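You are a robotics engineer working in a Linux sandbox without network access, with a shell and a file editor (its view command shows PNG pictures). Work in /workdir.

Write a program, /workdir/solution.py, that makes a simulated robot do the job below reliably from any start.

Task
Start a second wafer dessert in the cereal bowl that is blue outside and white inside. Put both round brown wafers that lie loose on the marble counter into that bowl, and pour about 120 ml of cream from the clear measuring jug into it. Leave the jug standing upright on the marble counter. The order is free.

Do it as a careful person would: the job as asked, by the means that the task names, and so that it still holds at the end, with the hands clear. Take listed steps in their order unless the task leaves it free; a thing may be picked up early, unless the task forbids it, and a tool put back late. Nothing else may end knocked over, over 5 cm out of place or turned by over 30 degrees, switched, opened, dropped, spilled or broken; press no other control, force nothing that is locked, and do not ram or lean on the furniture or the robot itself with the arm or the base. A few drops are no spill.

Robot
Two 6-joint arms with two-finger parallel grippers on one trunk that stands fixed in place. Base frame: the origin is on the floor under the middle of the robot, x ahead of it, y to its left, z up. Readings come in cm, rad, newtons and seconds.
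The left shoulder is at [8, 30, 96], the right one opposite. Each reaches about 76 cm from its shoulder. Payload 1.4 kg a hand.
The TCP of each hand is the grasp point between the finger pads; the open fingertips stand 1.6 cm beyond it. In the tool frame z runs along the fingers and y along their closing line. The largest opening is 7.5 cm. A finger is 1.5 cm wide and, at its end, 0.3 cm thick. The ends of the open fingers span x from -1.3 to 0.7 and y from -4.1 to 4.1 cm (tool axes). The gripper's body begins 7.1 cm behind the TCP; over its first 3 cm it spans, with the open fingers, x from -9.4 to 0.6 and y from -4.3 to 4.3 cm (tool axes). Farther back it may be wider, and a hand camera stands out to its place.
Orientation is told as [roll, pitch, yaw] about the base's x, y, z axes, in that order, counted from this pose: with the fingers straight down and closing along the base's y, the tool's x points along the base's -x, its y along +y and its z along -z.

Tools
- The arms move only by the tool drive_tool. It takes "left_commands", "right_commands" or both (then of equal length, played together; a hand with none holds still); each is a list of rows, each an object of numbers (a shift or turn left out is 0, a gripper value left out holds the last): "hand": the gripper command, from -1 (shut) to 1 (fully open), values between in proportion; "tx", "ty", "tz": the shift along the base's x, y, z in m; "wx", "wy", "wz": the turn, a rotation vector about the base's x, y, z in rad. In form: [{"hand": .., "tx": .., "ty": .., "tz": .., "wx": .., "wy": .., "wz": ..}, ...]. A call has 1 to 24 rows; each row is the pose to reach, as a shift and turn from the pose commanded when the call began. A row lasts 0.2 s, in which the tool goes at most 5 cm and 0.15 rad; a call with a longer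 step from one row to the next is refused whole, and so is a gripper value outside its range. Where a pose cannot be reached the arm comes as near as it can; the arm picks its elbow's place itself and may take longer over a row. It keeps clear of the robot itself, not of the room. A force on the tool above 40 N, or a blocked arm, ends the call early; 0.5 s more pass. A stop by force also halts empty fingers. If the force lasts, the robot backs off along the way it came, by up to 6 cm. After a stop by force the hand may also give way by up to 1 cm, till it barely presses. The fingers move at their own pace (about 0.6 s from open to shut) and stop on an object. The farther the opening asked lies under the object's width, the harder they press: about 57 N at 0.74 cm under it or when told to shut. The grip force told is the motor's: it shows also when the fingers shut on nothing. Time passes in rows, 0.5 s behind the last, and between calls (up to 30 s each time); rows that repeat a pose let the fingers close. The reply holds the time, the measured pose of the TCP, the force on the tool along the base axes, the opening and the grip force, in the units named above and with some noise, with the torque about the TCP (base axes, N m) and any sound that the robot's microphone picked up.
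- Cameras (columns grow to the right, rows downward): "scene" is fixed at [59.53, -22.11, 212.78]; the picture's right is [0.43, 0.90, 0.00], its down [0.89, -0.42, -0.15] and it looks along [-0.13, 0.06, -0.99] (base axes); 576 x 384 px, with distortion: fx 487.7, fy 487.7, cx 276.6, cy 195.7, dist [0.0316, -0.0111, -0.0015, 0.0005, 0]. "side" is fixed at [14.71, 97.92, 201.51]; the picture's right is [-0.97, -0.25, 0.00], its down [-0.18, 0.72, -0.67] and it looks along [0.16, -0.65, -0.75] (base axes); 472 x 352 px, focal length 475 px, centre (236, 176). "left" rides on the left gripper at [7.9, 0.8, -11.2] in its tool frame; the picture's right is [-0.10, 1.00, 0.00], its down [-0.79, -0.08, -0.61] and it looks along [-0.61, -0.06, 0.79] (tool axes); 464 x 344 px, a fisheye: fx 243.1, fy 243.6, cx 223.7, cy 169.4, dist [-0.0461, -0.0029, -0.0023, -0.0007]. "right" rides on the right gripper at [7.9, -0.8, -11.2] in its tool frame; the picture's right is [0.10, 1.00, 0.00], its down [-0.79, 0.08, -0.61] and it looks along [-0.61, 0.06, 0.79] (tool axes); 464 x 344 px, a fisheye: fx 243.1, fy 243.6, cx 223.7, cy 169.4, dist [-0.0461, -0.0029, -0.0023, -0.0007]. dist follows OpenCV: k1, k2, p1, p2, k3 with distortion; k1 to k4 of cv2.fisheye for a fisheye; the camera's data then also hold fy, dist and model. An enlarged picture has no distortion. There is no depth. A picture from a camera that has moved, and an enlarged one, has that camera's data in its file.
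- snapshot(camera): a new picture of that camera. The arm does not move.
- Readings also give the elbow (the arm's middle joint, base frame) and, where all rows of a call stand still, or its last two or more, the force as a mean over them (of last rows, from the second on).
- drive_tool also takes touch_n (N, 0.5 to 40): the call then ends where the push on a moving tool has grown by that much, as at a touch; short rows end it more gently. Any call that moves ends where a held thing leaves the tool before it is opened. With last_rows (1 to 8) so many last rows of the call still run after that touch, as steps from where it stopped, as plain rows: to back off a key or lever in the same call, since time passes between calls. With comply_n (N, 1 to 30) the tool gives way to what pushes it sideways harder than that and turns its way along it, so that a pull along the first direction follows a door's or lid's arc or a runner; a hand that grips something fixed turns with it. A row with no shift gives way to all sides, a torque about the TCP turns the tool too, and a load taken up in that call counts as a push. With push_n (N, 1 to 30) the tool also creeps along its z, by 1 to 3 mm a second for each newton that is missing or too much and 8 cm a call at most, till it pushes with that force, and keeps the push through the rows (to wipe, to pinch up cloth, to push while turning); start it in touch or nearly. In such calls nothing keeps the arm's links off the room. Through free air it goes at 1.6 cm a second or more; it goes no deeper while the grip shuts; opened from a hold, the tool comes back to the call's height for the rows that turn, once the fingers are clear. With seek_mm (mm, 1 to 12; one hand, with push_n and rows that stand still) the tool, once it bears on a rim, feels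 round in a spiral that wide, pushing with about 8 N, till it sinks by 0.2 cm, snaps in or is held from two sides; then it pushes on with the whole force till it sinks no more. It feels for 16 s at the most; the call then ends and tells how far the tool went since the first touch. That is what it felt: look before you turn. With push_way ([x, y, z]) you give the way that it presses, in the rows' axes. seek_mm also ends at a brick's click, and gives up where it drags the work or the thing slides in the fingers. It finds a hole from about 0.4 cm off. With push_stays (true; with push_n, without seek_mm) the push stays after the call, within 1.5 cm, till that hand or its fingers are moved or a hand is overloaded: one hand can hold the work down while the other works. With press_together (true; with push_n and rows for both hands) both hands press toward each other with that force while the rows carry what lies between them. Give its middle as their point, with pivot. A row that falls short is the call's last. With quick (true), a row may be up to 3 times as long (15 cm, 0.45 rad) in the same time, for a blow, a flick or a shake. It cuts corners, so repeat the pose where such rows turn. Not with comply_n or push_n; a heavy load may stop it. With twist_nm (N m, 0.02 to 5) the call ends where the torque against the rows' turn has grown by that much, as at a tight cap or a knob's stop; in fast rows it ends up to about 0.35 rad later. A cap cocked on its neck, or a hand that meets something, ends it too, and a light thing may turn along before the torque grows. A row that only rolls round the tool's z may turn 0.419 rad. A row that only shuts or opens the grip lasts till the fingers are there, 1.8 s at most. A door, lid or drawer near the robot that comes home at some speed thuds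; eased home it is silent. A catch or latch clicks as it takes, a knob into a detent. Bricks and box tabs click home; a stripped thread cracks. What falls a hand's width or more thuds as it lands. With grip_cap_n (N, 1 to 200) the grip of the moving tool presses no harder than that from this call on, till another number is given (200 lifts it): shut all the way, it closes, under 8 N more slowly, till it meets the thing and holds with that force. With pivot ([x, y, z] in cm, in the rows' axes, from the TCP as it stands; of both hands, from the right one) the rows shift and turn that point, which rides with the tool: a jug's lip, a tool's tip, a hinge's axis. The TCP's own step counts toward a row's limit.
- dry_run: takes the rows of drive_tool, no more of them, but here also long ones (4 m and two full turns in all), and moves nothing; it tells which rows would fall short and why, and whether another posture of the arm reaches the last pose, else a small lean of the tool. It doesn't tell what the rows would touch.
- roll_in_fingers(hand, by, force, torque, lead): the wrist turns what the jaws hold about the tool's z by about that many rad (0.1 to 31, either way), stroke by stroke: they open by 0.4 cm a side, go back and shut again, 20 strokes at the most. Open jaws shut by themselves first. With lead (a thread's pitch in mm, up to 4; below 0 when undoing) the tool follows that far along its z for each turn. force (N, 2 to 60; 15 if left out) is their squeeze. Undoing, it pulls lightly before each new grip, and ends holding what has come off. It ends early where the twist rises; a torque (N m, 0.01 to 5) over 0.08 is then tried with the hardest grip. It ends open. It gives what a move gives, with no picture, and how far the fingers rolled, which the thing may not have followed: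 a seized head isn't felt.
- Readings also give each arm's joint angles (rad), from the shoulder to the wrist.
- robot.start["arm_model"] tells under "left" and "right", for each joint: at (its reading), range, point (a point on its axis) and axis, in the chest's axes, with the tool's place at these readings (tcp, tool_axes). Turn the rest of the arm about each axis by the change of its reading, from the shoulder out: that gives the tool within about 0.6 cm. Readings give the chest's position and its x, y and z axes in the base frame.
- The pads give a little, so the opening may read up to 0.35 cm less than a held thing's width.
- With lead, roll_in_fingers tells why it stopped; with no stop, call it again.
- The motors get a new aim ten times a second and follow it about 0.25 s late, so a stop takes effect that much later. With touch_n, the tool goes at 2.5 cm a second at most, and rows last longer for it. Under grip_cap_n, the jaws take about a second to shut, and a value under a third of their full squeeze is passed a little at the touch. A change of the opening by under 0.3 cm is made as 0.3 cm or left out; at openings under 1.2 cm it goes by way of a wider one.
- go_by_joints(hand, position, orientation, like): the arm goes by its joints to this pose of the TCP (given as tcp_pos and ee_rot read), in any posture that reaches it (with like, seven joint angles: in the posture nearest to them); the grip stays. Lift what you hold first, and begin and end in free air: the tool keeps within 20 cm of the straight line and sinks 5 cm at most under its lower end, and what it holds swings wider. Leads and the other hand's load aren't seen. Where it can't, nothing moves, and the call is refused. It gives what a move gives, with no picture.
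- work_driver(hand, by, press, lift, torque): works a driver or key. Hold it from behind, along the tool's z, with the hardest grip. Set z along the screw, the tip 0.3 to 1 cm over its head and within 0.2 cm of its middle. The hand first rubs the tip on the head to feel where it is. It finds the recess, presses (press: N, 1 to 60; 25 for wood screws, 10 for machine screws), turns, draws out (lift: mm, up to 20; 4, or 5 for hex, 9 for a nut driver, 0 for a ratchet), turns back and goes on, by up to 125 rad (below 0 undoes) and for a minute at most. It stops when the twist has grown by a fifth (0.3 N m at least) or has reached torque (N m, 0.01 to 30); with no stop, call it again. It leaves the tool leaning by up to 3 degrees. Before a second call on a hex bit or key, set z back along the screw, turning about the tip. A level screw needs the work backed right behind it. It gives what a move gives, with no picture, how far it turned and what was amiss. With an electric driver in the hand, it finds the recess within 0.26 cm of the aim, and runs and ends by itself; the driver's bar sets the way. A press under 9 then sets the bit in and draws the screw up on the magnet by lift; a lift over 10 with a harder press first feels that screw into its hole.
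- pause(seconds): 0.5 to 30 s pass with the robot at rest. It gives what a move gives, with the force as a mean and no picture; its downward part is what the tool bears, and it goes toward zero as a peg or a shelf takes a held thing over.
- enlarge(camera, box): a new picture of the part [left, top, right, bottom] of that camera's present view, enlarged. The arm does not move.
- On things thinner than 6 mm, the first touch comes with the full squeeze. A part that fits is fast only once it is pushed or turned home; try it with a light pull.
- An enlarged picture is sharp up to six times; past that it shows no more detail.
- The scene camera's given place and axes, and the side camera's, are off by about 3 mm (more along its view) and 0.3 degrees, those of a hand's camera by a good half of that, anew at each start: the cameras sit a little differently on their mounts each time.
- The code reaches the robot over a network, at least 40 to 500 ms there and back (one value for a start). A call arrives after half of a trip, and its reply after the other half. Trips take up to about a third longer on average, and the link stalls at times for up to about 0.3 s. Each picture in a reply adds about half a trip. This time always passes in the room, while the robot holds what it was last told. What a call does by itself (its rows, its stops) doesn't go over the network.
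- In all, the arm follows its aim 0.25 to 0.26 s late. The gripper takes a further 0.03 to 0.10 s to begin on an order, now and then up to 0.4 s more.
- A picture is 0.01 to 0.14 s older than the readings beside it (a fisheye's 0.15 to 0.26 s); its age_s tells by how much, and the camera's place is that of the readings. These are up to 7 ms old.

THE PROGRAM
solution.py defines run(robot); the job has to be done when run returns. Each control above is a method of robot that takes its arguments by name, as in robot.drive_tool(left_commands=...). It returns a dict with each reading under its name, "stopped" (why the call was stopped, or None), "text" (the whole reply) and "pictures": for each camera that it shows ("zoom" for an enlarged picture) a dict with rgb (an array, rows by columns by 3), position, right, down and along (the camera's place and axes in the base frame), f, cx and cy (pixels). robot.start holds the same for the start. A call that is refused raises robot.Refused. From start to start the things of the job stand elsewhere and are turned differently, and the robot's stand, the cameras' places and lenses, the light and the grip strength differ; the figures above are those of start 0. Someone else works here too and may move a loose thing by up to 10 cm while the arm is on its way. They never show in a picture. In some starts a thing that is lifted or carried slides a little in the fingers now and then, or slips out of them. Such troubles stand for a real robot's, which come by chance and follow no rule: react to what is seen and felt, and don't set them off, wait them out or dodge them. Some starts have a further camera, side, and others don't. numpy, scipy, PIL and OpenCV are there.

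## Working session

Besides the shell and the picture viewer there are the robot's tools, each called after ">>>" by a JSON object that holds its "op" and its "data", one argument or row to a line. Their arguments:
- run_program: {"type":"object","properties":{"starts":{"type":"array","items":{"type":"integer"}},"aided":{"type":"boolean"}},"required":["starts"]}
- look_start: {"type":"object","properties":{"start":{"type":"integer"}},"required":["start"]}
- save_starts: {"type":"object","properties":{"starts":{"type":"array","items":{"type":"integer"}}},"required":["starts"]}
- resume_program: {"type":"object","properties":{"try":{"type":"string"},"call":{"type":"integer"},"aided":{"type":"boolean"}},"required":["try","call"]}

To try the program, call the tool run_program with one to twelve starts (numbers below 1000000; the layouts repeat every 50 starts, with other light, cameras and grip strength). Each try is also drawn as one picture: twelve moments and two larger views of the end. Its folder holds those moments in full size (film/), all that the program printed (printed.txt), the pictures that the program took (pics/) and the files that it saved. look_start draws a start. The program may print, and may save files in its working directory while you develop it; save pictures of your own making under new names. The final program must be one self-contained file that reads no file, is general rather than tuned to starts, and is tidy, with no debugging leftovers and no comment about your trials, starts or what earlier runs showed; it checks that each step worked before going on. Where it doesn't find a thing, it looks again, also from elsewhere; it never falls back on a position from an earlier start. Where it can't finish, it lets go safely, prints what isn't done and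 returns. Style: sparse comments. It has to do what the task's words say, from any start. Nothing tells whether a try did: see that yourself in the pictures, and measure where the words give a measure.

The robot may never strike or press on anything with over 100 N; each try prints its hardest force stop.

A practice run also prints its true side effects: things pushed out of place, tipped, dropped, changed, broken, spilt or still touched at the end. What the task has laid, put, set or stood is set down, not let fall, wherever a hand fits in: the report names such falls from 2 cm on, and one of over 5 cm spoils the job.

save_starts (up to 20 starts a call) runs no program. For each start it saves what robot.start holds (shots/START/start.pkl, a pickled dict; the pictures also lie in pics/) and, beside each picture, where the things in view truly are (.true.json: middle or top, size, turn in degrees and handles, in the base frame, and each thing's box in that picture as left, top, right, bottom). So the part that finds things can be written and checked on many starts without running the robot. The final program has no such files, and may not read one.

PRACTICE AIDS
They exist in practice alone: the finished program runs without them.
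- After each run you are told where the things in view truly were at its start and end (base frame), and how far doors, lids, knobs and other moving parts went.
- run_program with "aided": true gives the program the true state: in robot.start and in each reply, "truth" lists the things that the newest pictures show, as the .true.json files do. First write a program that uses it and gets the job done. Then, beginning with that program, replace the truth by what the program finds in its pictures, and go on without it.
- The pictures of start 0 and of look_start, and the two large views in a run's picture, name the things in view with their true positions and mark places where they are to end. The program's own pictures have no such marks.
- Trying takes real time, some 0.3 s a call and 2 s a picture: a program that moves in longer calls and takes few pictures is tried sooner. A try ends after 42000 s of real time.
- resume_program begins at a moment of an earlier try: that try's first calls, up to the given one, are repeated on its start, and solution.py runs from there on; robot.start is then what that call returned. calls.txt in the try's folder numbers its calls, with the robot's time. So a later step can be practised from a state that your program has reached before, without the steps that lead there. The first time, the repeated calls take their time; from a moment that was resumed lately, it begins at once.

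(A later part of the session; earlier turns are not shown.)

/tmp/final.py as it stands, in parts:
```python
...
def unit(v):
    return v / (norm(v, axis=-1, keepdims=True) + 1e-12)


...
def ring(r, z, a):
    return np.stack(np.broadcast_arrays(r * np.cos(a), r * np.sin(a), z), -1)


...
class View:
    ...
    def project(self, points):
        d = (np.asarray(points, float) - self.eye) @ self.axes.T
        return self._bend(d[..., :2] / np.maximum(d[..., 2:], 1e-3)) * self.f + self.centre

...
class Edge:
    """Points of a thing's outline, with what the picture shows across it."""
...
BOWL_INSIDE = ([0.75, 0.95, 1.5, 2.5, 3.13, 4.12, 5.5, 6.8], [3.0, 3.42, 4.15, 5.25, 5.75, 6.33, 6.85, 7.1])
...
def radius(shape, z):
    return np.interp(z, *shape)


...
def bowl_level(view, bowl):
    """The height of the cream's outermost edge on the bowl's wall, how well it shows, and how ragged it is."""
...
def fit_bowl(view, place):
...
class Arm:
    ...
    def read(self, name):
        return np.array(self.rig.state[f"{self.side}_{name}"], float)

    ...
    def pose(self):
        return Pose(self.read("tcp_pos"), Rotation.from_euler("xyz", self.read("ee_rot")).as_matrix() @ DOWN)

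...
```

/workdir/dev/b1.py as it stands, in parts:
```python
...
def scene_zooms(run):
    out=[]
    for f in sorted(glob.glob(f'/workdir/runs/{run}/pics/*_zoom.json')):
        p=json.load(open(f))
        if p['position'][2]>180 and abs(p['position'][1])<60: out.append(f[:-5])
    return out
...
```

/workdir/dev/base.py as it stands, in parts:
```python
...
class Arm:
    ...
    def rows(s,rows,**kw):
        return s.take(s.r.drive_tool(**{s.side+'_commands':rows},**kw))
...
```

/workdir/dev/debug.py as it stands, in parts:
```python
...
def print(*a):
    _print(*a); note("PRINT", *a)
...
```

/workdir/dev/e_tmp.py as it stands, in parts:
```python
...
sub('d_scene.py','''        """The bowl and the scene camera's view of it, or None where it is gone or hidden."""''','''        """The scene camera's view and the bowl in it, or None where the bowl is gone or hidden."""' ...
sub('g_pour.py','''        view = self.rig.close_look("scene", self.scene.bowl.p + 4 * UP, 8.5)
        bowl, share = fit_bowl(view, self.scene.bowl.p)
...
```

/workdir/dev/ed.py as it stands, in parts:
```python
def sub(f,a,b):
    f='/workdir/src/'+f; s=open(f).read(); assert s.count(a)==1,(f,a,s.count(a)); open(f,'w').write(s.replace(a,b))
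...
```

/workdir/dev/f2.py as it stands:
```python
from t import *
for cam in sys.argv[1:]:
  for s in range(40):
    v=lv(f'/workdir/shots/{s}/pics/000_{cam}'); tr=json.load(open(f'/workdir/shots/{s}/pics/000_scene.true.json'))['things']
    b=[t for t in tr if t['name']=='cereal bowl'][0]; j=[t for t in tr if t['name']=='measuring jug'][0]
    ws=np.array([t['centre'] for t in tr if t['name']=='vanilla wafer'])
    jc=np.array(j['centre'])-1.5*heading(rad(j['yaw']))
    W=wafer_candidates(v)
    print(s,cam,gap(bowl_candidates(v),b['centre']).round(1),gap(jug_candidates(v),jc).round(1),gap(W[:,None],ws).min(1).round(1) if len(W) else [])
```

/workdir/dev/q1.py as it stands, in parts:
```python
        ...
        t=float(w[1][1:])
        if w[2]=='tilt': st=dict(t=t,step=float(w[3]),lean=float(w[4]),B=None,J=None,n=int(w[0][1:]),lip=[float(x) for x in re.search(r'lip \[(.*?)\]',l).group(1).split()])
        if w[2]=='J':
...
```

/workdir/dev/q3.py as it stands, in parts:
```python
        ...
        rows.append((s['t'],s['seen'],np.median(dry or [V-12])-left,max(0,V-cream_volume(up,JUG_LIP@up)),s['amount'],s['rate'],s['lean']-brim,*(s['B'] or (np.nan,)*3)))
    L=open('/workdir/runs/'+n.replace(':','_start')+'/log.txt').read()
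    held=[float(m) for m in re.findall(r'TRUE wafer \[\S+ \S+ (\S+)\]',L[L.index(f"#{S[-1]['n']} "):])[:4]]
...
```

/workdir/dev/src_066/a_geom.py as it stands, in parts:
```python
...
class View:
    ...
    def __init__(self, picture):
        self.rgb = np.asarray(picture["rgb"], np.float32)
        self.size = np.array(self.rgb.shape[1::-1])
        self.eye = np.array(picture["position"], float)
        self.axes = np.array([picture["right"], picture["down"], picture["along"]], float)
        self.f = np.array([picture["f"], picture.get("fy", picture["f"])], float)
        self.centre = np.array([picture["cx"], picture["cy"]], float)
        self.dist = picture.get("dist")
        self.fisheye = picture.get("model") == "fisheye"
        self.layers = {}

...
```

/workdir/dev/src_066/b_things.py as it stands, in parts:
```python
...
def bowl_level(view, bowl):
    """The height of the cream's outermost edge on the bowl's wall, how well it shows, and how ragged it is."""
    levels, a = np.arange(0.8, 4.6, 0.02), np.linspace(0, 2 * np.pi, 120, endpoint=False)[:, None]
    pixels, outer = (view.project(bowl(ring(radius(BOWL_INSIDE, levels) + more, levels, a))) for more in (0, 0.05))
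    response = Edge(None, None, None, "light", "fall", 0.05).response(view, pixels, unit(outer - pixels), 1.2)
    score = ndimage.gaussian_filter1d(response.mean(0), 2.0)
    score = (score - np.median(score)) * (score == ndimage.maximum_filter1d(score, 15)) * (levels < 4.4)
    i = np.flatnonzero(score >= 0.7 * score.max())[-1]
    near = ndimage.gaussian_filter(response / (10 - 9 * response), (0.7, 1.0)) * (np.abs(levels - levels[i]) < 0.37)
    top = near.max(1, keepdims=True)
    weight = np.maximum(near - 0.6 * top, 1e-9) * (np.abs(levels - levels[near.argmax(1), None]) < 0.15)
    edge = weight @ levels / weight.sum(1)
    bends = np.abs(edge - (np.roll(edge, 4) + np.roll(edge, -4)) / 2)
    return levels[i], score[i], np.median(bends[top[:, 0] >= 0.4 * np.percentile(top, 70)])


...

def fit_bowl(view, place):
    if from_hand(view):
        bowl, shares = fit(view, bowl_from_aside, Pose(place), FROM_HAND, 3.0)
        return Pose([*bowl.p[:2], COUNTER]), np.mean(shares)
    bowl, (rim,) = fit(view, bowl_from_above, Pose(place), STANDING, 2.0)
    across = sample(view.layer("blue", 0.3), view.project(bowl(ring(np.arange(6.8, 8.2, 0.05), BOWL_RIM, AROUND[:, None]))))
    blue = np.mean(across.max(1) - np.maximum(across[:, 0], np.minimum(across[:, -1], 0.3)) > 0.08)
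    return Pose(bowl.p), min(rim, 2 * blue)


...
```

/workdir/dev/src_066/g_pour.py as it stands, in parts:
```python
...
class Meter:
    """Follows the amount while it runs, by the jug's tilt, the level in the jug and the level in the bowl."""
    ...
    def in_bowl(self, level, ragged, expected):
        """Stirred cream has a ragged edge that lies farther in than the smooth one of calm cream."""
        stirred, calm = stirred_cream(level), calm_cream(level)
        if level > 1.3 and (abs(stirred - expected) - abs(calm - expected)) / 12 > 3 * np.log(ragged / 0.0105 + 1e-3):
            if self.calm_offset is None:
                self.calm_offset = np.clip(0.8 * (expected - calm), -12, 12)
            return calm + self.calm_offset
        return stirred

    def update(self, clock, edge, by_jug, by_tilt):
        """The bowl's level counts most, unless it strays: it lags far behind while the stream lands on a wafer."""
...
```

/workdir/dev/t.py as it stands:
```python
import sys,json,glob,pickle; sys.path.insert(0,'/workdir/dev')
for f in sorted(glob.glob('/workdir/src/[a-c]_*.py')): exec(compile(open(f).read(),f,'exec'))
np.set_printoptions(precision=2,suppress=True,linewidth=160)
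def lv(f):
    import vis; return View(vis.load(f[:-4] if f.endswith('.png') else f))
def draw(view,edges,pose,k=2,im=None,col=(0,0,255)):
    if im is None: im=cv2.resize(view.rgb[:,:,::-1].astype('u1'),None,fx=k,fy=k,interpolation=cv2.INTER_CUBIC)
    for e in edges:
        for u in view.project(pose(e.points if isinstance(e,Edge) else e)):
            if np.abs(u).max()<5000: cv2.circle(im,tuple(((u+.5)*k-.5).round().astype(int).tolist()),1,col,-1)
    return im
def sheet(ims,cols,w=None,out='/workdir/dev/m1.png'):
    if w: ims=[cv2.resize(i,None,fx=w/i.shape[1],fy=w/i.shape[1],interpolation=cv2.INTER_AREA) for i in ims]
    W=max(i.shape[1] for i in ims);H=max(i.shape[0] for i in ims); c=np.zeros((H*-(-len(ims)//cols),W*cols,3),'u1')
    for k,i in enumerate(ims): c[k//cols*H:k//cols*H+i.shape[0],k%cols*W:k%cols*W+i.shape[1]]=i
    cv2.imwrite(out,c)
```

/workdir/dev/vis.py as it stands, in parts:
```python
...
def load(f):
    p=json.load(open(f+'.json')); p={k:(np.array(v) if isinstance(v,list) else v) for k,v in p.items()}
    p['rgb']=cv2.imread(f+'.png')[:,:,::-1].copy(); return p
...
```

```bash
cd /workdir/dev; cat > q6.py <<'E'
from t import *
import re
out={}
for d in sorted(glob.glob('/workdir/runs/0[56]*_start*')):
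    name=d.split('/')[-1]
    if int(name[:3])<54 or not glob.glob(d+'/log.txt'): continue
    L=open(d+'/log.txt').read().splitlines(); rows=[]; place=None
    for i,l in enumerate(L):
        w=l.split()
        if len(w)>3 and w[2] in('place','bowl'):
            m=re.search(r'\[(.*?)\]',l)
            if m: place=[float(x) for x in m.group(1).split()]
        if len(w)>4 and w[2]=='locate' and w[4]=='fit_bowl': place=[float(x) for x in re.search(r'\[(.*?)\]',l).group(1).split()]
        if len(w)>4 and w[2]=='B' and '/' in w[4]: rows.append((int(w[0][1:]),float(w[3]),place,L[i+1]))
    if not rows: continue
    res=[]
    for f in sorted(glob.glob(d+'/pics/*_zoom.json')):
        j=json.load(open(f)); 
        if j['position'][2]<200: continue
        res.append(f[:-5])
    got=[]; k=len(rows)-1
    for f in res[::-1]:
        if k<0: break
        v=lv(f); pose,share=fit_bowl(v,np.array(rows[k][2]))
        if share<0.3: continue
        lev,sure,rag=bowl_level(v,pose)
        if abs(lev-rows[k][1])>0.021 or (k==len(rows)-1 and share>0.9 and len(res)-res.index(f)<=2): continue
        levels, a = np.arange(0.8, 4.6, 0.02), np.linspace(0, 2 * np.pi, 120, endpoint=False)[:, None]
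        pixels, outer = (v.project(pose(ring(radius(BOWL_INSIDE, levels) + more, levels, a))) for more in (0, 0.05))
        response = Edge(None, None, None, "light", "fall", 0.05).response(v, pixels, unit(outer - pixels), 1.2)
        got.append((lev,sure,rag,response.astype('f2'),rows[k][3],f)); k-=1
    print(name,len(rows),len(got),flush=True); out[name]=got[::-1]
pickle.dump(out,open('resp.pkl','wb'))
E
timeout 560 python3 q6.py
```

```text
054_start302 19 19
054_start305 19 19
054_start389 20 20
054_start404 24 24
054_start406 23 23
054_start414 20 20
054_start416 21 21
054_start429 19 19
061_start453 21 21
061_start458 22 22
061_start459 21 21
061_start462 20 20
061_start465 22 22
065_start469 21 14
065_start473 22 22
065_start474 20 20
065_start475 23 23
065_start477 21 21
065_start478 21 21
066_start473 19 19
066_start475 22 22
066_start503 18 18
066_start512 18 18
067_start475 28 28
068_start512 26 26
```

```bash
cd /workdir/dev; cat > q7.py <<'E'
from t import *
import re
D=pickle.load(open('resp.pkl','rb')); levels=np.arange(0.8,4.6,0.02)
def stats(lev,response):
    response=response.astype('f4')
    near = ndimage.gaussian_filter(response / (10 - 9 * response), (0.7, 1.0)) * (np.abs(levels - lev) < 0.37)
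    top = near.max(1, keepdims=True)
    weight = np.maximum(near - 0.6 * top, 1e-9) * (np.abs(levels - levels[near.argmax(1), None]) < 0.15)
    edge = weight @ levels / weight.sum(1)
    bends = np.abs(edge - (np.roll(edge, 4) + np.roll(edge, -4)) / 2)
    a=np.median(bends[top[:, 0] >= 0.4 * np.percentile(top, 70)])
    arcs=np.array([np.roll(bends,k)[:30] for k in range(120)])
    return a, np.median(arcs,axis=1).min(), np.percentile(arcs,75,axis=1).min()
for n,g in D.items():
    o=''
    for lev,sure,rag,resp,P,f in g:
        if lev>1.9:
            s=stats(lev,resp); o+=f'{lev:.2f}:{1000*s[0]:.0f}/{1000*s[1]:.0f}/{1000*s[2]:.0f} '
    print(n[:3]+':'+n[9:],o)
E
python3 q7.py
```

```text
054:302 1.94:36/17/32 2.14:23/9/14 2.26:23/13/19 2.34:31/8/14 2.68:4/2/4 2.70:4/3/4 2.84:5/2/4 
054:305 1.90:55/8/14 1.98:31/16/20 2.08:57/16/28 2.18:46/12/16 2.22:56/21/34 2.32:28/11/21 2.40:48/31/50 2.58:43/19/35 
054:389 2.02:24/7/12 2.12:20/8/14 2.26:19/5/8 2.36:17/8/10 2.40:26/8/15 2.48:14/7/10 2.50:32/19/30 2.90:5/2/3 2.96:5/1/2 
054:404 1.96:35/14/21 2.16:40/21/39 2.08:62/31/73 2.24:39/22/42 2.22:87/39/73 2.28:81/47/82 2.46:28/15/19 2.42:50/9/41 2.50:46/19/31 2.50:115/14/93 2.70:32/25/35 
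054:406 4.26:259/77/154 2.66:257/158/253 3.06:228/135/232 3.14:128/109/218 2.00:209/169/239 2.00:215/142/246 2.00:194/169/222 3.52:203/129/204 1.96:196/163/202 1.98:225/193/244 1.98:196/149/207 1.96:212/196/243 2.06:197/139/198 2.80:143/88/164 1.94:221/169/217 
054:414 2.04:19/10/13 2.10:34/9/15 2.24:27/9/17 2.28:34/16/24 2.32:25/14/21 2.48:19/10/15 2.46:30/11/27 2.56:39/17/22 
054:416 4.34:153/68/167 4.18:139/60/105 4.30:178/59/156 4.32:187/89/145 1.96:20/10/15 2.12:39/22/30 2.24:26/6/10 2.36:24/8/17 2.44:36/10/24 2.46:27/8/18 2.48:37/19/31 2.56:29/7/12 2.68:68/23/50 
054:429 2.02:43/16/26 2.04:43/26/34 2.18:56/26/66 2.30:57/37/58 2.38:58/26/62 2.50:47/26/50 2.56:80/51/92 
061:453 2.04:21/5/9 2.14:43/15/34 2.24:19/8/13 2.28:31/14/20 2.34:35/7/15 2.28:39/16/25 2.46:33/24/32 2.60:74/24/42 
061:458 1.92:24/11/17 2.14:21/7/12 2.26:16/6/8 2.36:30/8/15 2.42:33/11/19 2.76:5/2/3 2.80:4/1/2 2.88:4/1/2 2.96:3/2/3 
061:459 2.08:29/10/22 2.08:36/12/33 2.24:19/11/18 2.22:28/10/30 2.32:47/8/21 2.38:54/17/26 2.52:38/17/29 
061:462 1.90:30/14/21 2.12:18/12/16 2.26:10/6/8 2.36:22/14/31 2.38:14/6/14 2.74:4/2/3 2.84:4/2/3 2.92:5/2/3 
061:465 2.04:16/6/12 2.14:36/10/11 2.26:22/11/16 2.30:43/17/26 2.34:38/11/13 2.38:45/21/29 2.76:3/1/2 2.86:3/1/2 2.94:3/1/2 
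065:469 1.98:51/38/50 2.16:92/8/14 2.24:75/14/28 2.28:52/10/22 2.34:41/11/20 2.40:45/24/35 2.48:89/10/15 2.52:40/17/26 
065:473 
065:474 2.00:22/10/21 2.08:28/13/17 2.20:24/17/25 2.32:32/12/34 2.34:34/14/36 2.44:37/22/41 2.92:8/4/8 2.96:7/4/8 
065:475 1.98:47/19/30 2.06:30/13/34 2.14:75/33/49 2.26:44/22/31 2.28:44/13/20 2.30:42/22/45 2.38:51/17/31 2.44:61/43/76 2.50:40/24/40 2.52:119/31/83 2.64:46/27/34 
065:477 2.02:21/10/20 2.08:22/9/19 2.20:36/13/28 2.24:35/12/27 2.32:31/20/36 2.48:15/8/13 2.46:28/14/16 2.54:30/10/14 
065:478 1.98:24/9/13 2.16:42/23/32 2.24:18/9/12 2.36:35/11/21 2.38:34/21/28 2.46:42/9/27 2.54:27/14/21 2.58:26/21/27 
066:473 2.04:42/19/42 2.12:93/61/85 2.30:106/60/97 2.32:58/24/77 2.36:114/36/76 2.44:61/25/52 2.56:85/34/73 
066:475 2.06:39/14/41 2.12:38/14/23 2.22:86/18/35 2.28:129/47/127 2.38:44/25/37 2.42:32/16/30 2.46:46/19/62 2.50:78/25/52 
066:503 4.34:220/133/241 3.96:158/91/179 1.90:119/20/34 2.14:100/29/117 2.26:153/28/148 2.36:115/8/77 2.44:117/26/100 2.50:55/11/29 2.58:153/34/72 
066:512 1.96:78/21/30 2.16:65/13/20 2.26:58/8/14 2.36:66/9/17 2.70:41/1/2 2.74:44/3/5 
067:475 2.00:43/15/30 2.00:60/24/47 2.10:50/22/36 2.24:56/38/60 2.54:9/4/7 2.54:10/3/6 2.54:9/4/8 2.54:8/4/7 2.54:8/5/6 2.54:8/4/6 2.56:8/4/7 2.60:9/5/9 2.68:9/5/7 2.78:8/4/8 2.86:6/3/6 
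068:512 2.04:76/14/18 2.14:56/9/22 2.46:80/2/3 2.52:47/3/4 2.56:50/2/3 2.56:74/2/3 2.56:37/2/3 2.56:26/2/3 2.56:27/2/2 2.56:49/2/3 2.56:64/2/3 2.58:37/1/2 2.60:47/2/3 2.70:79/2/3 2.78:73/2/3 
```

```bash
cd /workdir/dev; cat > q8.py <<'E'
from t import *
D=pickle.load(open('resp.pkl','rb')); levels=np.arange(0.8,4.6,0.02)
R=[]
for n,g in D.items():
    if n[:12] in('054_start406',): continue
    prev=None; calm=False
    for lev,sure,rag,resp,P,f in g:
        if not 1.85<lev<3.2: continue
        response=resp.astype('f4')
        near = ndimage.gaussian_filter(response / (10 - 9 * response), (0.7, 1.0)) * (np.abs(levels - lev) < 0.37)
        top = near.max(1, keepdims=True)
        weight = np.maximum(near - 0.6 * top, 1e-9) * (np.abs(levels - levels[near.argmax(1), None]) < 0.15)
        edge = weight @ levels / weight.sum(1)
        bends = np.abs(edge - (np.roll(edge, 4) + np.roll(edge, -4)) / 2)
        b=bends+ (top[:,0]<0.2*np.percentile(top,70))
        lab=np.median(np.array([np.roll(bends,k)[:30] for k in range(120)]),axis=1).min()<0.0049 or (n[:3]=='067' and lev>2.5)
        R.append((lab,bends,b,n,lev))
for w in (30,36,42,48):
  for pc in (50,65,80):
   for k in (1,2):
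    v=np.array([ndimage.percentile_filter(r[k],pc,w,mode='wrap').min() for r in R]); lab=np.array([r[0] for r in R])
    c,s=np.sort(v[lab])*1000,np.sort(v[~lab])*1000
    print(w,pc,k,'calm med %.1f top'%np.median(c),c[-4:].round(1),'stirred low',s[:4].round(1),'p10 %.1f med %.1f'%(np.percentile(s,10),np.median(s)))
E
python3 q8.py
```

```text
30 50 1 calm med 2.1 top [4.7 4.8 5.1 5.8] stirred low [5.6 5.7 6.2 6.3] p10 8.1 med 15.0
30 50 2 calm med 2.1 top [4.7 4.8 5.1 5.8] stirred low [5.6 5.7 6.2 6.3] p10 8.1 med 15.0
30 65 1 calm med 2.8 top [6.4 6.4 6.5 7.7] stirred low [7.1 7.2 7.2 7.5] p10 10.7 med 20.4
30 65 2 calm med 2.8 top [6.4 6.4 6.5 7.7] stirred low [7.1 7.2 7.2 7.5] p10 10.7 med 20.4
30 80 1 calm med 3.9 top [ 9.1  9.1 10.2 10.9] stirred low [ 9.1  9.4  9.5 10.8] p10 16.3 med 31.8
30 80 2 calm med 3.9 top [ 9.1  9.1 10.2 10.9] stirred low [ 9.1  9.4  9.5 10.8] p10 16.3 med 31.8
36 50 1 calm med 2.3 top [5.  5.1 5.1 5.8] stirred low [5.3 5.6 5.8 6.5] p10 8.8 med 16.2
36 50 2 calm med 2.3 top [5.  5.1 5.1 5.8] stirred low [5.3 5.6 5.8 6.5] p10 8.8 med 16.2
36 65 1 calm med 3.1 top [6.7 6.7 6.8 7.7] stirred low [7.2 7.8 8.1 8.4] p10 11.2 med 24.4
36 65 2 calm med 3.1 top [6.7 6.7 6.8 7.7] stirred low [7.2 7.8 8.1 8.4] p10 11.2 med 24.4
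36 80 1 calm med 4.6 top [ 8.9  9.2  9.3 10.2] stirred low [ 7.7 10.1 10.3 10.8] p10 16.4 med 34.9
36 80 2 calm med 4.6 top [ 8.9  9.2  9.3 10.2] stirred low [ 7.7 10.1 10.3 10.8] p10 16.4 med 34.9
42 50 1 calm med 2.8 top [5.7 5.7 5.9 6. ] stirred low [5.7 6.1 7.  7.2] p10 9.1 med 18.3
42 50 2 calm med 2.8 top [5.7 5.7 5.9 6. ] stirred low [5.7 6.1 7.  7.2] p10 9.1 med 18.3
42 65 1 calm med 4.2 top [7.  7.6 8.4 8.7] stirred low [7.4 8.6 9.  9.1] p10 13.0 med 27.4
42 65 2 calm med 4.2 top [7.  7.6 8.4 8.7] stirred low [7.4 8.6 9.  9.1] p10 13.0 med 27.4
42 80 1 calm med 8.3 top [ 64.1  66.8  72.5 117.1] stirred low [ 9.1 11.7 12.  12.1] p10 19.0 med 43.1
42 80 2 calm med 8.3 top [ 64.1  66.8  72.5 117.1] stirred low [ 9.1 11.7 12.  12.1] p10 19.0 med 43.3
48 50 1 calm med 3.1 top [5.9 6.1 6.4 6.4] stirred low [6.1 6.3 7.7 7.8] p10 10.1 med 20.0
48 50 2 calm med 3.1 top [5.9 6.1 6.4 6.4] stirred low [6.1 6.3 7.7 7.8] p10 10.1 med 20.0
48 65 1 calm med 5.3 top [16.7 23.5 26.2 40.3] stirred low [ 7.7  9.5 10.1 10.4] p10 15.3 med 30.2
48 65 2 calm med 5.3 top [16.7 23.5 26.2 40.3] stirred low [ 7.7  9.5 10.1 10.4] p10 15.3 med 30.4
48 80 1 calm med 9.6 top [ 90.3  92.6 126.2 165. ] stirred low [ 9.8 12.7 13.  13.8] p10 22.3 med 46.1
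48 80 2 calm med 9.6 top [ 90.3  92.6 126.2 165. ] stirred low [ 9.8 12.7 13.  13.8] p10 22.3 med 46.1
```

```bash
cd /workdir/dev; PYTHONPATH=. python3 - <<'E'
from ed import *
sub('b_things.py','''    return levels[i], score[i], np.median(bends[top[:, 0] >= 0.4 * np.percentile(top, 70)])''','''    return levels[i], score[i], ndimage.median_filter(bends, 48, mode="wrap").min()''')
sub('b_things.py','''    top = near.max(1, keepdims=True)
    weight = np.maximum(near - 0.6 * top, 1e-9) * (np.abs(levels - levels[near.argmax(1), None]) < 0.15)
''','''    top = near.max(1, keepdims=True)
    weight = np.maximum(near - 0.6 * top, 1e-9) * (np.abs(levels - levels[near.argmax(1), None]) < 0.15)
''')
sub('b_things.py','''    bends = np.abs(edge - (np.roll(edge, 4) + np.roll(edge, -4)) / 2)
''','''    bends = np.abs(edge - (np.roll(edge, 4) + np.roll(edge, -4)) / 2) + (top[:, 0] < 0.2 * np.percentile(top, 70))
''')
sub('b_things.py','how well it shows, and how ragged it is.','how well it shows, and how ragged its best arc is.')
sub('g_pour.py','ragged / 0.0105','ragged / 0.007')
E
cat > q9.py <<'E'
from p3 import *
import re
D=pickle.load(open('resp.pkl','rb')); levels=np.arange(0.8,4.6,0.02); E=[]
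P2=pickle.load(open('pours2.pkl','rb'))
for n,g in D.items():
    key=n[:3]+':'+n[9:]
    L=open(f'/workdir/runs/{n}/log.txt').read()
    rows=[]
    if key in P2:
        r=P2[key]['rows']; t=np.linspace(r[0,0],r[-1,0],len(r)); rows=[(ti,.92*x[2],x[3]) for ti,x in zip(t,r)][-len(g):]
    else:
        rows=[(float(re.search(r' t(\d+)',x[4]).group(1)),*map(float,re.search(r'J T \[(.*?)\]',x[4]).group(1).split())) for x in g]
    if len(rows)!=len(g): print(n,'skip'); continue
    res=[]
    for mode in (0,1):
        m=Meter(0); pt=None; tr=[]
        for (lev,sure,rag,resp,P,f),(ti,J,T) in zip(g,rows):
            if pt and ti-pt>40: m=Meter(m.amount); tr.append(-1)
            pt=ti
            response=resp.astype('f4')
            near = ndimage.gaussian_filter(response / (10 - 9 * response), (0.7, 1.0)) * (np.abs(levels - lev) < 0.37)
            top = near.max(1, keepdims=True)
            weight = np.maximum(near - 0.6 * top, 1e-9) * (np.abs(levels - levels[near.argmax(1), None]) < 0.15)
            edge = weight @ levels / weight.sum(1)
            bends = np.abs(edge - (np.roll(edge, 4) + np.roll(edge, -4)) / 2)+ (top[:, 0] < 0.2 * np.percentile(top, 70))
            rg=ndimage.median_filter(bends,48,mode='wrap').min() if mode else rag*0.007/0.0105
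            m.update(ti,(lev,rg) if sure>0.09 else None,J,T); tr.append(m.amount)
        res.append(np.round(tr).astype(int))
    print(key,re.findall(r'POURED (\S+)',L)[-1],res[0][-1],res[1][-1],'maxdiff',np.abs(res[0]-res[1]).max())
E
python3 q9.py
```

```text
054:302 113.60 114 114 maxdiff 0
054:305 126.34 123 123 maxdiff 0
054:389 116.61 117 117 maxdiff 0
054:404 127.68 129 129 maxdiff 0
054:406 124.23 127 127 maxdiff 0
054:414 123.89 115 115 maxdiff 0
054:416 134.55 122 122 maxdiff 0
054:429 134.19 121 121 maxdiff 0
061:453 120.41 118 118 maxdiff 0
061:458 120.05 116 116 maxdiff 0
061:459 119.63 111 111 maxdiff 0
061:462 119.39 118 118 maxdiff 0
061:465 121.74 117 117 maxdiff 0
065:469 116.83 116 116 maxdiff 0
065:473 194.21 194 194 maxdiff 0
065:474 125.61 116 116 maxdiff 0
065:475 143.05 125 125 maxdiff 0
065:477 124.34 115 115 maxdiff 0
065:478 121.41 118 118 maxdiff 0
066:473 123.16 115 115 maxdiff 0
066:475 126.89 114 114 maxdiff 0
066:503 113.69 113 113 maxdiff 0
066:512 108.18 116 103 maxdiff 13
067:475 119.50 111 111 maxdiff 0
068:512 105.35 114 98 maxdiff 20
```

```bash
cd /workdir; cp -r src dev/src_069; python3 dev/final.py; python3 -m pyflakes solution.py 2>&1 | head; python3 -c "
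import solution; print('ok')"; grep -n "note\|open(\|truth\|pickle" solution.py; tail -22 solution.py
```

```text
unused in bowl_from_above {'eye'}
unused in round_rim {'eye'}
unused in jug_from_above {'eye'}
long lines: [] lines 1658
python3.13: No module named pyflakes
ok
                    return
                failures = []
            except Trouble as trouble:
                print(f"A step failed: {trouble}.")
                failures.append(str(trouble))
                if failures.count(str(trouble)) == 5:
                    return

    def work(self):
        for part, most in ((self.raise_hands, 2), (self.lay_wafers, 14), (self.pour_cream, 14)):
            self.see_through(part, most)
        print(f"The bowl has got {min(self.laid, 2)} of the two wafers and about {self.portion.poured:.0f} ml of cream.")
        if self.laid < 2:
            print("Not done: putting both wafers into the bowl.")
        if abs(self.portion.poured - PORTION) > 20:
            print(f"Not done: pouring about {PORTION} ml of cream.")
        if not self.jug_stands:
            print("Not confirmed: that the jug stands upright on the counter.")


def run(robot):
    Job(robot).work()
```

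>>> {"op": "run_program", "data": {
  "starts": [40,41,42]
}}

```text
start 40: the program ran to its end; ended at 356 s after 243 calls; force stops 0; side effects: none; picture: runs/069_start40/film.png
truly, at the start (base frame, cm): vanilla wafer middle [50.5, 15.2, 90.4], turned 118.0 degrees; cereal bowl middle [57.8, -0.3, 93.4], turned 103.0 degrees; vanilla wafer middle [45.7, -9.1, 90.4], turned 126.0 degrees; measuring jug middle [48.3, -29.0, 97.2], turned 80.0 degrees; counter front top [51.0, -5.0, 90.0], turned -90.0 degrees; right dish cupboard door middle [42.4, -31.9, 51.1], turned to 0.0 degrees (shut 0.0, open 108.0); top utensil unit drawer middle [62.3, 53.0, 78.0], slid to 0.0 (shut 0.0, open 47.5); kitchen scale tare button middle [59.8, 59.9, 91.9], slid to -0.0 (shut 0.0, open 0.2)
truly, at the end (base frame, cm): vanilla wafer middle [58.8, 3.1, 92.9], turned 105.0 degrees; cereal bowl middle [57.8, -0.3, 93.4], turned 102.0 degrees; vanilla wafer middle [58.8, -0.6, 92.9], turned 180.0 degrees; measuring jug middle [49.4, -31.2, 97.2], turned -43.0 degrees; counter front top [51.0, -5.0, 90.0], turned -90.0 degrees; kitchen scale tare button middle [59.8, 59.9, 91.9], slid to -0.0 (shut 0.0, open 0.2)
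truly, parts that move: right dish cupboard door turns from 0 (shut) to 108 (open) degrees: 0 at the start, 0 to 0 on the way, 0 at the end; top utensil unit drawer slides from 0 (shut) to 475 (open) mm: 0 at the start, 0 to 0 on the way, 0 at the end; kitchen scale tare button slides from 0 (shut) to 2 (open) mm: -0 at the start, -0 to -0 on the way, -0 at the end; left dish cupboard door turns from 0 (shut) to 108 (open) degrees: 0 at the start, 0 to 0 on the way, 0 at the end; stand mixer beater turns from 0 (shut) to 180 (open) degrees: 0 at the start, 0 to 0 on the way, 0 at the end; stand mixer head turns from 0 (shut) to 50 (open) degrees: -0 at the start, -0 to -0 on the way, -0 at the end
A step failed: the wafer isn't pinched at its middle.
The bowl has got 2 of the two wafers and about 115 ml of cream.

start 41: the program ran to its end; ended at 362 s after 246 calls; force stops 0; side effects: none; picture: runs/069_start41/film.png
truly, at the start (base frame, cm): vanilla wafer middle [57.7, 26.7, 90.4], turned 121.0 degrees; cereal bowl middle [49.3, 10.5, 93.4], turned -11.0 degrees; vanilla wafer middle [44.7, -1.5, 90.4], turned 148.0 degrees; measuring jug middle [57.3, -22.8, 97.2], turned 97.0 degrees; counter front top [51.0, 0.0, 90.0], turned -90.0 degrees; right dish cupboard door middle [42.4, -26.9, 51.1], turned to 0.0 degrees (shut 0.0, open 108.0); left dish cupboard door middle [42.4, 12.9, 51.1], turned to 0.0 degrees (shut 0.0, open 108.0); top utensil unit drawer middle [62.3, 58.0, 78.0], slid to 0.0 (shut 0.0, open 47.5)
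truly, at the end (base frame, cm): vanilla wafer middle [47.6, 13.4, 92.7], turned 6.0 degrees; cereal bowl middle [49.3, 10.5, 93.4], turned -11.0 degrees; vanilla wafer middle [50.3, 11.0, 92.9], turned 167.0 degrees; measuring jug middle [57.5, -24.6, 97.2], turned -139.0 degrees; counter front top [51.0, 0.0, 90.0], turned -90.0 degrees; kitchen scale tare button middle [59.8, 64.9, 91.9], slid to -0.0 (shut 0.0, open 0.2)
truly, parts that move: right dish cupboard door turns from 0 (shut) to 108 (open) degrees: 0 at the start, 0 to 0 on the way, 0 at the end; left dish cupboard door turns from 0 (shut) to 108 (open) degrees: 0 at the start, 0 to 0 on the way, 0 at the end; top utensil unit drawer slides from 0 (shut) to 475 (open) mm: 0 at the start, 0 to 0 on the way, 0 at the end; kitchen scale tare button slides from 0 (shut) to 2 (open) mm: -0 at the start, -0 to -0 on the way, -0 at the end; stand mixer beater turns from 0 (shut) to 180 (open) degrees: 0 at the start, 0 to 0 on the way, 0 at the end; stand mixer head turns from 0 (shut) to 50 (open) degrees: -0 at the start, -0 to -0 on the way, -0 at the end
A step failed: the move stopped in row 7 (left hand): the held thing left the tool.
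The bowl has got 2 of the two wafers and about 119 ml of cream.

start 42: the program ran to its end; ended at 202 s after 176 calls; force stops 0; side effects: none; picture: runs/069_start42/film.png
truly, at the start (base frame, cm): vanilla wafer middle [49.6, 18.3, 90.4], turned 138.0 degrees; cereal bowl middle [57.5, 0.0, 93.4], turned -13.0 degrees; vanilla wafer middle [43.7, -6.1, 90.4], turned -124.0 degrees; measuring jug middle [51.8, -30.8, 97.2], turned -100.0 degrees; counter front top [51.0, -5.0, 90.0], turned -90.0 degrees; right dish cupboard door middle [42.4, -31.9, 51.1], turned to 0.0 degrees (shut 0.0, open 108.0); top utensil unit drawer middle [62.3, 53.0, 78.0], slid to 0.0 (shut 0.0, open 47.5); kitchen scale tare button middle [59.8, 59.9, 91.9], slid to -0.0 (shut 0.0, open 0.2)
truly, at the end (base frame, cm): vanilla wafer middle [56.2, 0.6, 92.9], turned -180.0 degrees; cereal bowl middle [57.5, 0.0, 93.4], turned -13.0 degrees; vanilla wafer middle [59.1, -0.6, 92.9], turned -60.0 degrees; measuring jug middle [51.6, -31.1, 97.2], turned -97.0 degrees; counter front top [51.0, -5.0, 90.0], turned -90.0 degrees; kitchen scale tare button middle [59.8, 59.9, 91.9], slid to -0.0 (shut 0.0, open 0.2)
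truly, parts that move: right dish cupboard door turns from 0 (shut) to 108 (open) degrees: 0 at the start, 0 to 0 on the way, 0 at the end; top utensil unit drawer slides from 0 (shut) to 475 (open) mm: 0 at the start, 0 to 0 on the way, 0 at the end; kitchen scale tare button slides from 0 (shut) to 2 (open) mm: -0 at the start, -0 to -0 on the way, -0 at the end; left dish cupboard door turns from 0 (shut) to 108 (open) degrees: 0 at the start, 0 to 0 on the way, 0 at the end; stand mixer beater turns from 0 (shut) to 180 (open) degrees: 0 at the start, 0 to 0 on the way, 0 at the end; stand mixer head turns from 0 (shut) to 50 (open) degrees: -0 at the start, -0 to -0 on the way, -0 at the end
The bowl has got 2 of the two wafers and about 119 ml of cream.
```

```bash
cd /workdir; cmp solution.py <(python3 dev/final.py /tmp/f2.py >/dev/null; cat /tmp/f2.py) && echo same; ls runs/069_start41 runs/069_start41/film
```

```text
same
runs/069_start41:
calls.txt
film
film.png
pics
printed.txt
solution.py

runs/069_start41/film:
00_0s.png
01_27s.png
02_54s.png
03_75s.png
04_98s.png
05_124s.png
06_151s.png
07_184s.png
08_228s.png
09_261s.png
10_315s.png
11_362s.png
```

View /workdir/runs/069_start41/film.png

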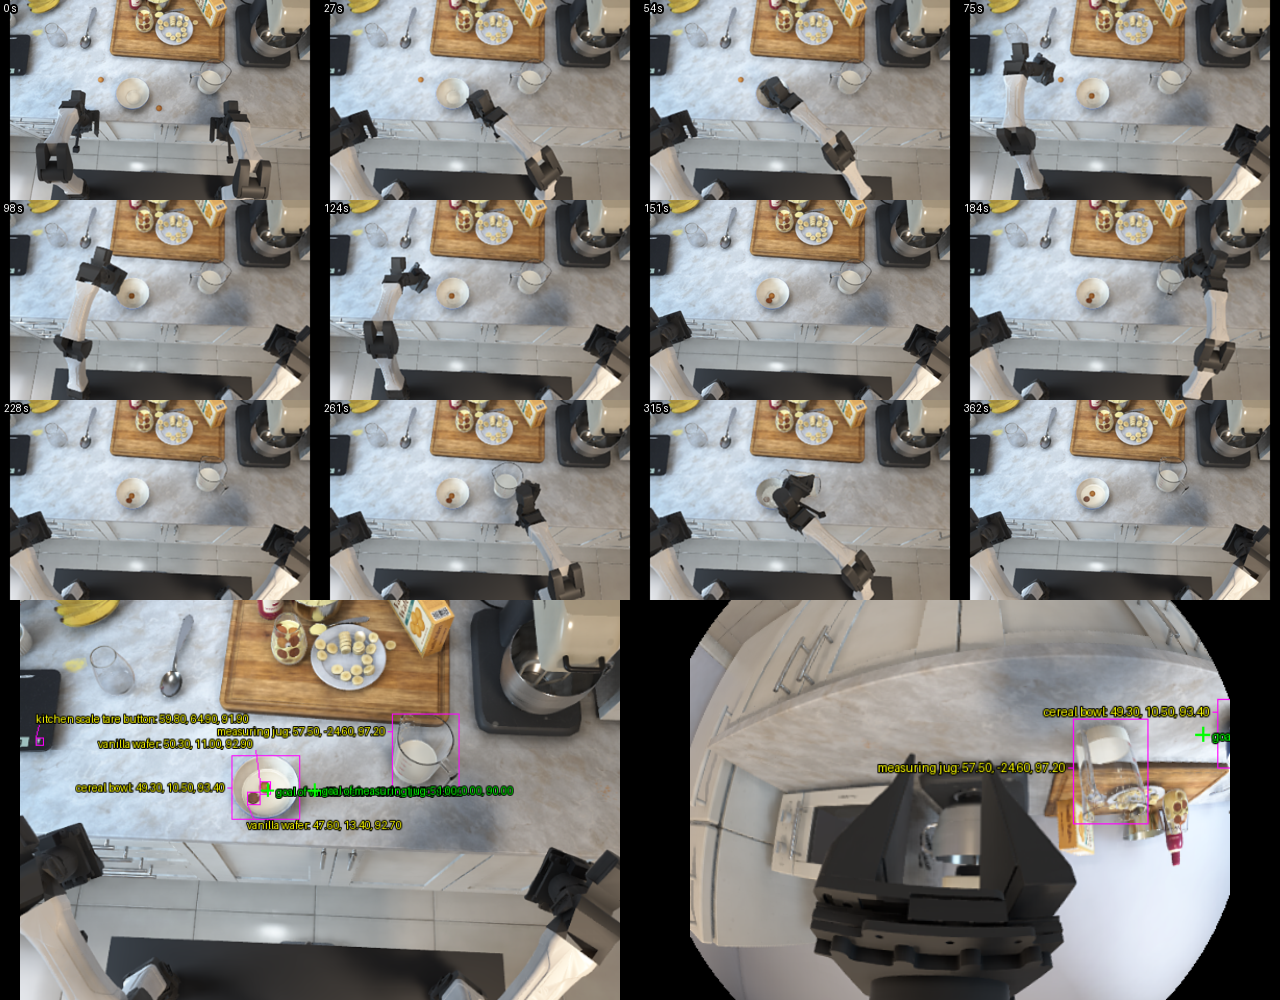

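>>> {"op": "run_program", "data": {
  "starts": [43,44,45,46]
}}

```text
start 43: the program ran to its end; ended at 282 s after 234 calls; force stops 0; side effects: none; picture: runs/070_start43/film.png
truly, at the start (base frame, cm): vanilla wafer middle [51.5, 21.6, 90.4], turned -137.0 degrees; cereal bowl middle [56.0, -3.0, 93.4], turned -90.0 degrees; vanilla wafer middle [44.0, -9.0, 90.4], turned -167.0 degrees; measuring jug middle [47.9, -18.2, 97.2], turned 179.0 degrees; counter front top [51.0, -10.0, 90.0], turned -90.0 degrees; top utensil unit drawer middle [62.3, 48.0, 78.0], slid to 0.0 (shut 0.0, open 47.5); kitchen scale tare button middle [59.8, 54.9, 91.9], slid to -0.0 (shut 0.0, open 0.2); right dish cupboard door middle [42.4, -36.9, 51.1], turned to 0.0 degrees (shut 0.0, open 108.0); second utensil unit drawer middle [62.3, 48.0, 63.6], slid to 0.0 (shut 0.0, open 47.5)
truly, at the end (base frame, cm): vanilla wafer middle [59.6, -1.9, 92.9], turned -135.0 degrees; cereal bowl middle [56.0, -3.0, 93.4], turned -90.0 degrees; vanilla wafer middle [57.1, -4.5, 92.9], turned -173.0 degrees; measuring jug middle [48.0, -18.9, 97.2], turned -179.0 degrees; counter front top [51.0, -10.0, 90.0], turned -90.0 degrees; kitchen scale tare button middle [59.8, 54.9, 91.9], slid to -0.0 (shut 0.0, open 0.2)
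truly, parts that move: top utensil unit drawer slides from 0 (shut) to 475 (open) mm: 0 at the start, 0 to 0 on the way, 0 at the end; kitchen scale tare button slides from 0 (shut) to 2 (open) mm: -0 at the start, -0 to -0 on the way, -0 at the end; right dish cupboard door turns from 0 (shut) to 108 (open) degrees: 0 at the start, 0 to 0 on the way, 0 at the end; second utensil unit drawer slides from 0 (shut) to 475 (open) mm: 0 at the start, 0 to 0 on the way, 0 at the end; left dish cupboard door turns from 0 (shut) to 108 (open) degrees: 0 at the start, 0 to 0 on the way, 0 at the end
A step failed: the wafer isn't pinched at its middle.
A step failed: the wafer isn't pinched at its middle.
The bowl has got 2 of the two wafers and about 119 ml of cream.

start 44: the program ran to its end; ended at 250 s after 192 calls; force stops 0; side effects: none; picture: runs/070_start44/film.png
truly, at the start (base frame, cm): vanilla wafer middle [48.3, 19.0, 90.4], turned -118.0 degrees; cereal bowl middle [58.1, 0.4, 93.4], turned 9.0 degrees; vanilla wafer middle [43.1, -10.9, 90.4], turned -175.0 degrees; measuring jug middle [47.5, -22.1, 97.2], turned 166.0 degrees; counter front top [51.0, -10.0, 90.0], turned -90.0 degrees; top utensil unit drawer middle [62.3, 48.0, 78.0], slid to 0.0 (shut 0.0, open 47.5); kitchen scale tare button middle [59.8, 54.9, 91.9], slid to -0.0 (shut 0.0, open 0.2); right dish cupboard door middle [42.4, -36.9, 51.1], turned to 0.0 degrees (shut 0.0, open 108.0); second utensil unit drawer middle [62.3, 48.0, 63.6], slid to 0.0 (shut 0.0, open 47.5)
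truly, at the end (base frame, cm): vanilla wafer middle [58.7, -0.9, 92.9], turned -73.0 degrees; cereal bowl middle [58.1, 0.4, 93.4], turned 9.0 degrees; vanilla wafer middle [58.8, 2.3, 92.9], turned -132.0 degrees; measuring jug middle [47.7, -22.3, 97.2], turned 166.0 degrees; counter front top [51.0, -10.0, 90.0], turned -90.0 degrees; kitchen scale tare button middle [59.8, 54.9, 91.9], slid to -0.0 (shut 0.0, open 0.2)
truly, parts that move: top utensil unit drawer slides from 0 (shut) to 475 (open) mm: 0 at the start, 0 to 0 on the way, 0 at the end; kitchen scale tare button slides from 0 (shut) to 2 (open) mm: -0 at the start, -0 to -0 on the way, -0 at the end; right dish cupboard door turns from 0 (shut) to 108 (open) degrees: 0 at the start, 0 to 0 on the way, 0 at the end; second utensil unit drawer slides from 0 (shut) to 475 (open) mm: 0 at the start, 0 to 0 on the way, 0 at the end; left dish cupboard door turns from 0 (shut) to 108 (open) degrees: 0 at the start, 0 to 0 on the way, 0 at the end
The bowl has got 2 of the two wafers and about 119 ml of cream.

start 45: the program ran to its end; ended at 244 s after 208 calls; force stops 0; side effects: none; picture: runs/070_start45/film.png
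truly, at the start (base frame, cm): vanilla wafer middle [58.0, 21.8, 90.4], turned -38.0 degrees; cereal bowl middle [56.0, 2.0, 93.4], turned -90.0 degrees; vanilla wafer middle [44.7, -6.9, 90.4], turned -60.0 degrees; measuring jug middle [53.4, -19.8, 97.2], turned -14.0 degrees; counter front top [51.0, -5.0, 90.0], turned -90.0 degrees; right dish cupboard door middle [42.4, -31.9, 51.1], turned to 0.0 degrees (shut 0.0, open 108.0); top utensil unit drawer middle [62.3, 53.0, 78.0], slid to 0.0 (shut 0.0, open 47.5); kitchen scale tare button middle [59.8, 59.9, 91.9], slid to -0.0 (shut 0.0, open 0.2)
truly, at the end (base frame, cm): vanilla wafer middle [58.5, 4.7, 92.9], turned -59.0 degrees; cereal bowl middle [56.0, 2.0, 93.4], turned -90.0 degrees; vanilla wafer middle [55.9, 5.7, 92.9], turned -112.0 degrees; measuring jug middle [53.7, -19.2, 97.2], turned -32.0 degrees; counter front top [51.0, -5.0, 90.0], turned -90.0 degrees; kitchen scale tare button middle [59.8, 59.9, 91.9], slid to -0.0 (shut 0.0, open 0.2)
truly, parts that move: right dish cupboard door turns from 0 (shut) to 108 (open) degrees: 0 at the start, 0 to 0 on the way, 0 at the end; top utensil unit drawer slides from 0 (shut) to 475 (open) mm: 0 at the start, 0 to 0 on the way, 0 at the end; kitchen scale tare button slides from 0 (shut) to 2 (open) mm: -0 at the start, -0 to -0 on the way, -0 at the end; left dish cupboard door turns from 0 (shut) to 108 (open) degrees: 0 at the start, 0 to 0 on the way, 0 at the end; stand mixer beater turns from 0 (shut) to 180 (open) degrees: 0 at the start, 0 to 0 on the way, 0 at the end
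The bowl has got 2 of the two wafers and about 117 ml of cream.

start 46: the program ran to its end; ended at 243 s after 218 calls; force stops 0; side effects: none; picture: runs/070_start46/film.png
truly, at the start (base frame, cm): vanilla wafer middle [45.3, 7.0, 90.4], turned 39.0 degrees; cereal bowl middle [57.9, -4.9, 93.4], turned -14.0 degrees; vanilla wafer middle [43.5, -11.1, 90.4], turned -101.0 degrees; measuring jug middle [57.4, -26.7, 97.2], turned -120.0 degrees; counter front top [51.0, -10.0, 90.0], turned -90.0 degrees; top utensil unit drawer middle [62.3, 48.0, 78.0], slid to 0.0 (shut 0.0, open 47.5); kitchen scale tare button middle [59.8, 54.9, 91.9], slid to -0.0 (shut 0.0, open 0.2); right dish cupboard door middle [42.4, -36.9, 51.1], turned to 0.0 degrees (shut 0.0, open 108.0); second utensil unit drawer middle [62.3, 48.0, 63.6], slid to 0.0 (shut 0.0, open 47.5)
truly, at the end (base frame, cm): vanilla wafer middle [56.4, -5.2, 93.0], turned 50.0 degrees; cereal bowl middle [57.9, -4.9, 93.4], turned -14.0 degrees; vanilla wafer middle [58.9, -4.3, 93.0], turned -65.0 degrees; measuring jug middle [57.5, -26.7, 97.2], turned -114.0 degrees; counter front top [51.0, -10.0, 90.0], turned -90.0 degrees; kitchen scale tare button middle [59.8, 54.9, 91.9], slid to -0.0 (shut 0.0, open 0.2)
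truly, parts that move: top utensil unit drawer slides from 0 (shut) to 475 (open) mm: 0 at the start, 0 to 0 on the way, 0 at the end; kitchen scale tare button slides from 0 (shut) to 2 (open) mm: -0 at the start, -0 to -0 on the way, -0 at the end; right dish cupboard door turns from 0 (shut) to 108 (open) degrees: 0 at the start, 0 to 0 on the way, 0 at the end; second utensil unit drawer slides from 0 (shut) to 475 (open) mm: 0 at the start, 0 to 0 on the way, 0 at the end; left dish cupboard door turns from 0 (shut) to 108 (open) degrees: 0 at the start, 0 to 0 on the way, 0 at the end; stand mixer beater turns from 0 (shut) to 180 (open) degrees: 0 at the start, 0 to 0 on the way, 0 at the end
A step failed: the wafer isn't pinched at its middle.
The bowl has got 2 of the two wafers and about 120 ml of cream.
```

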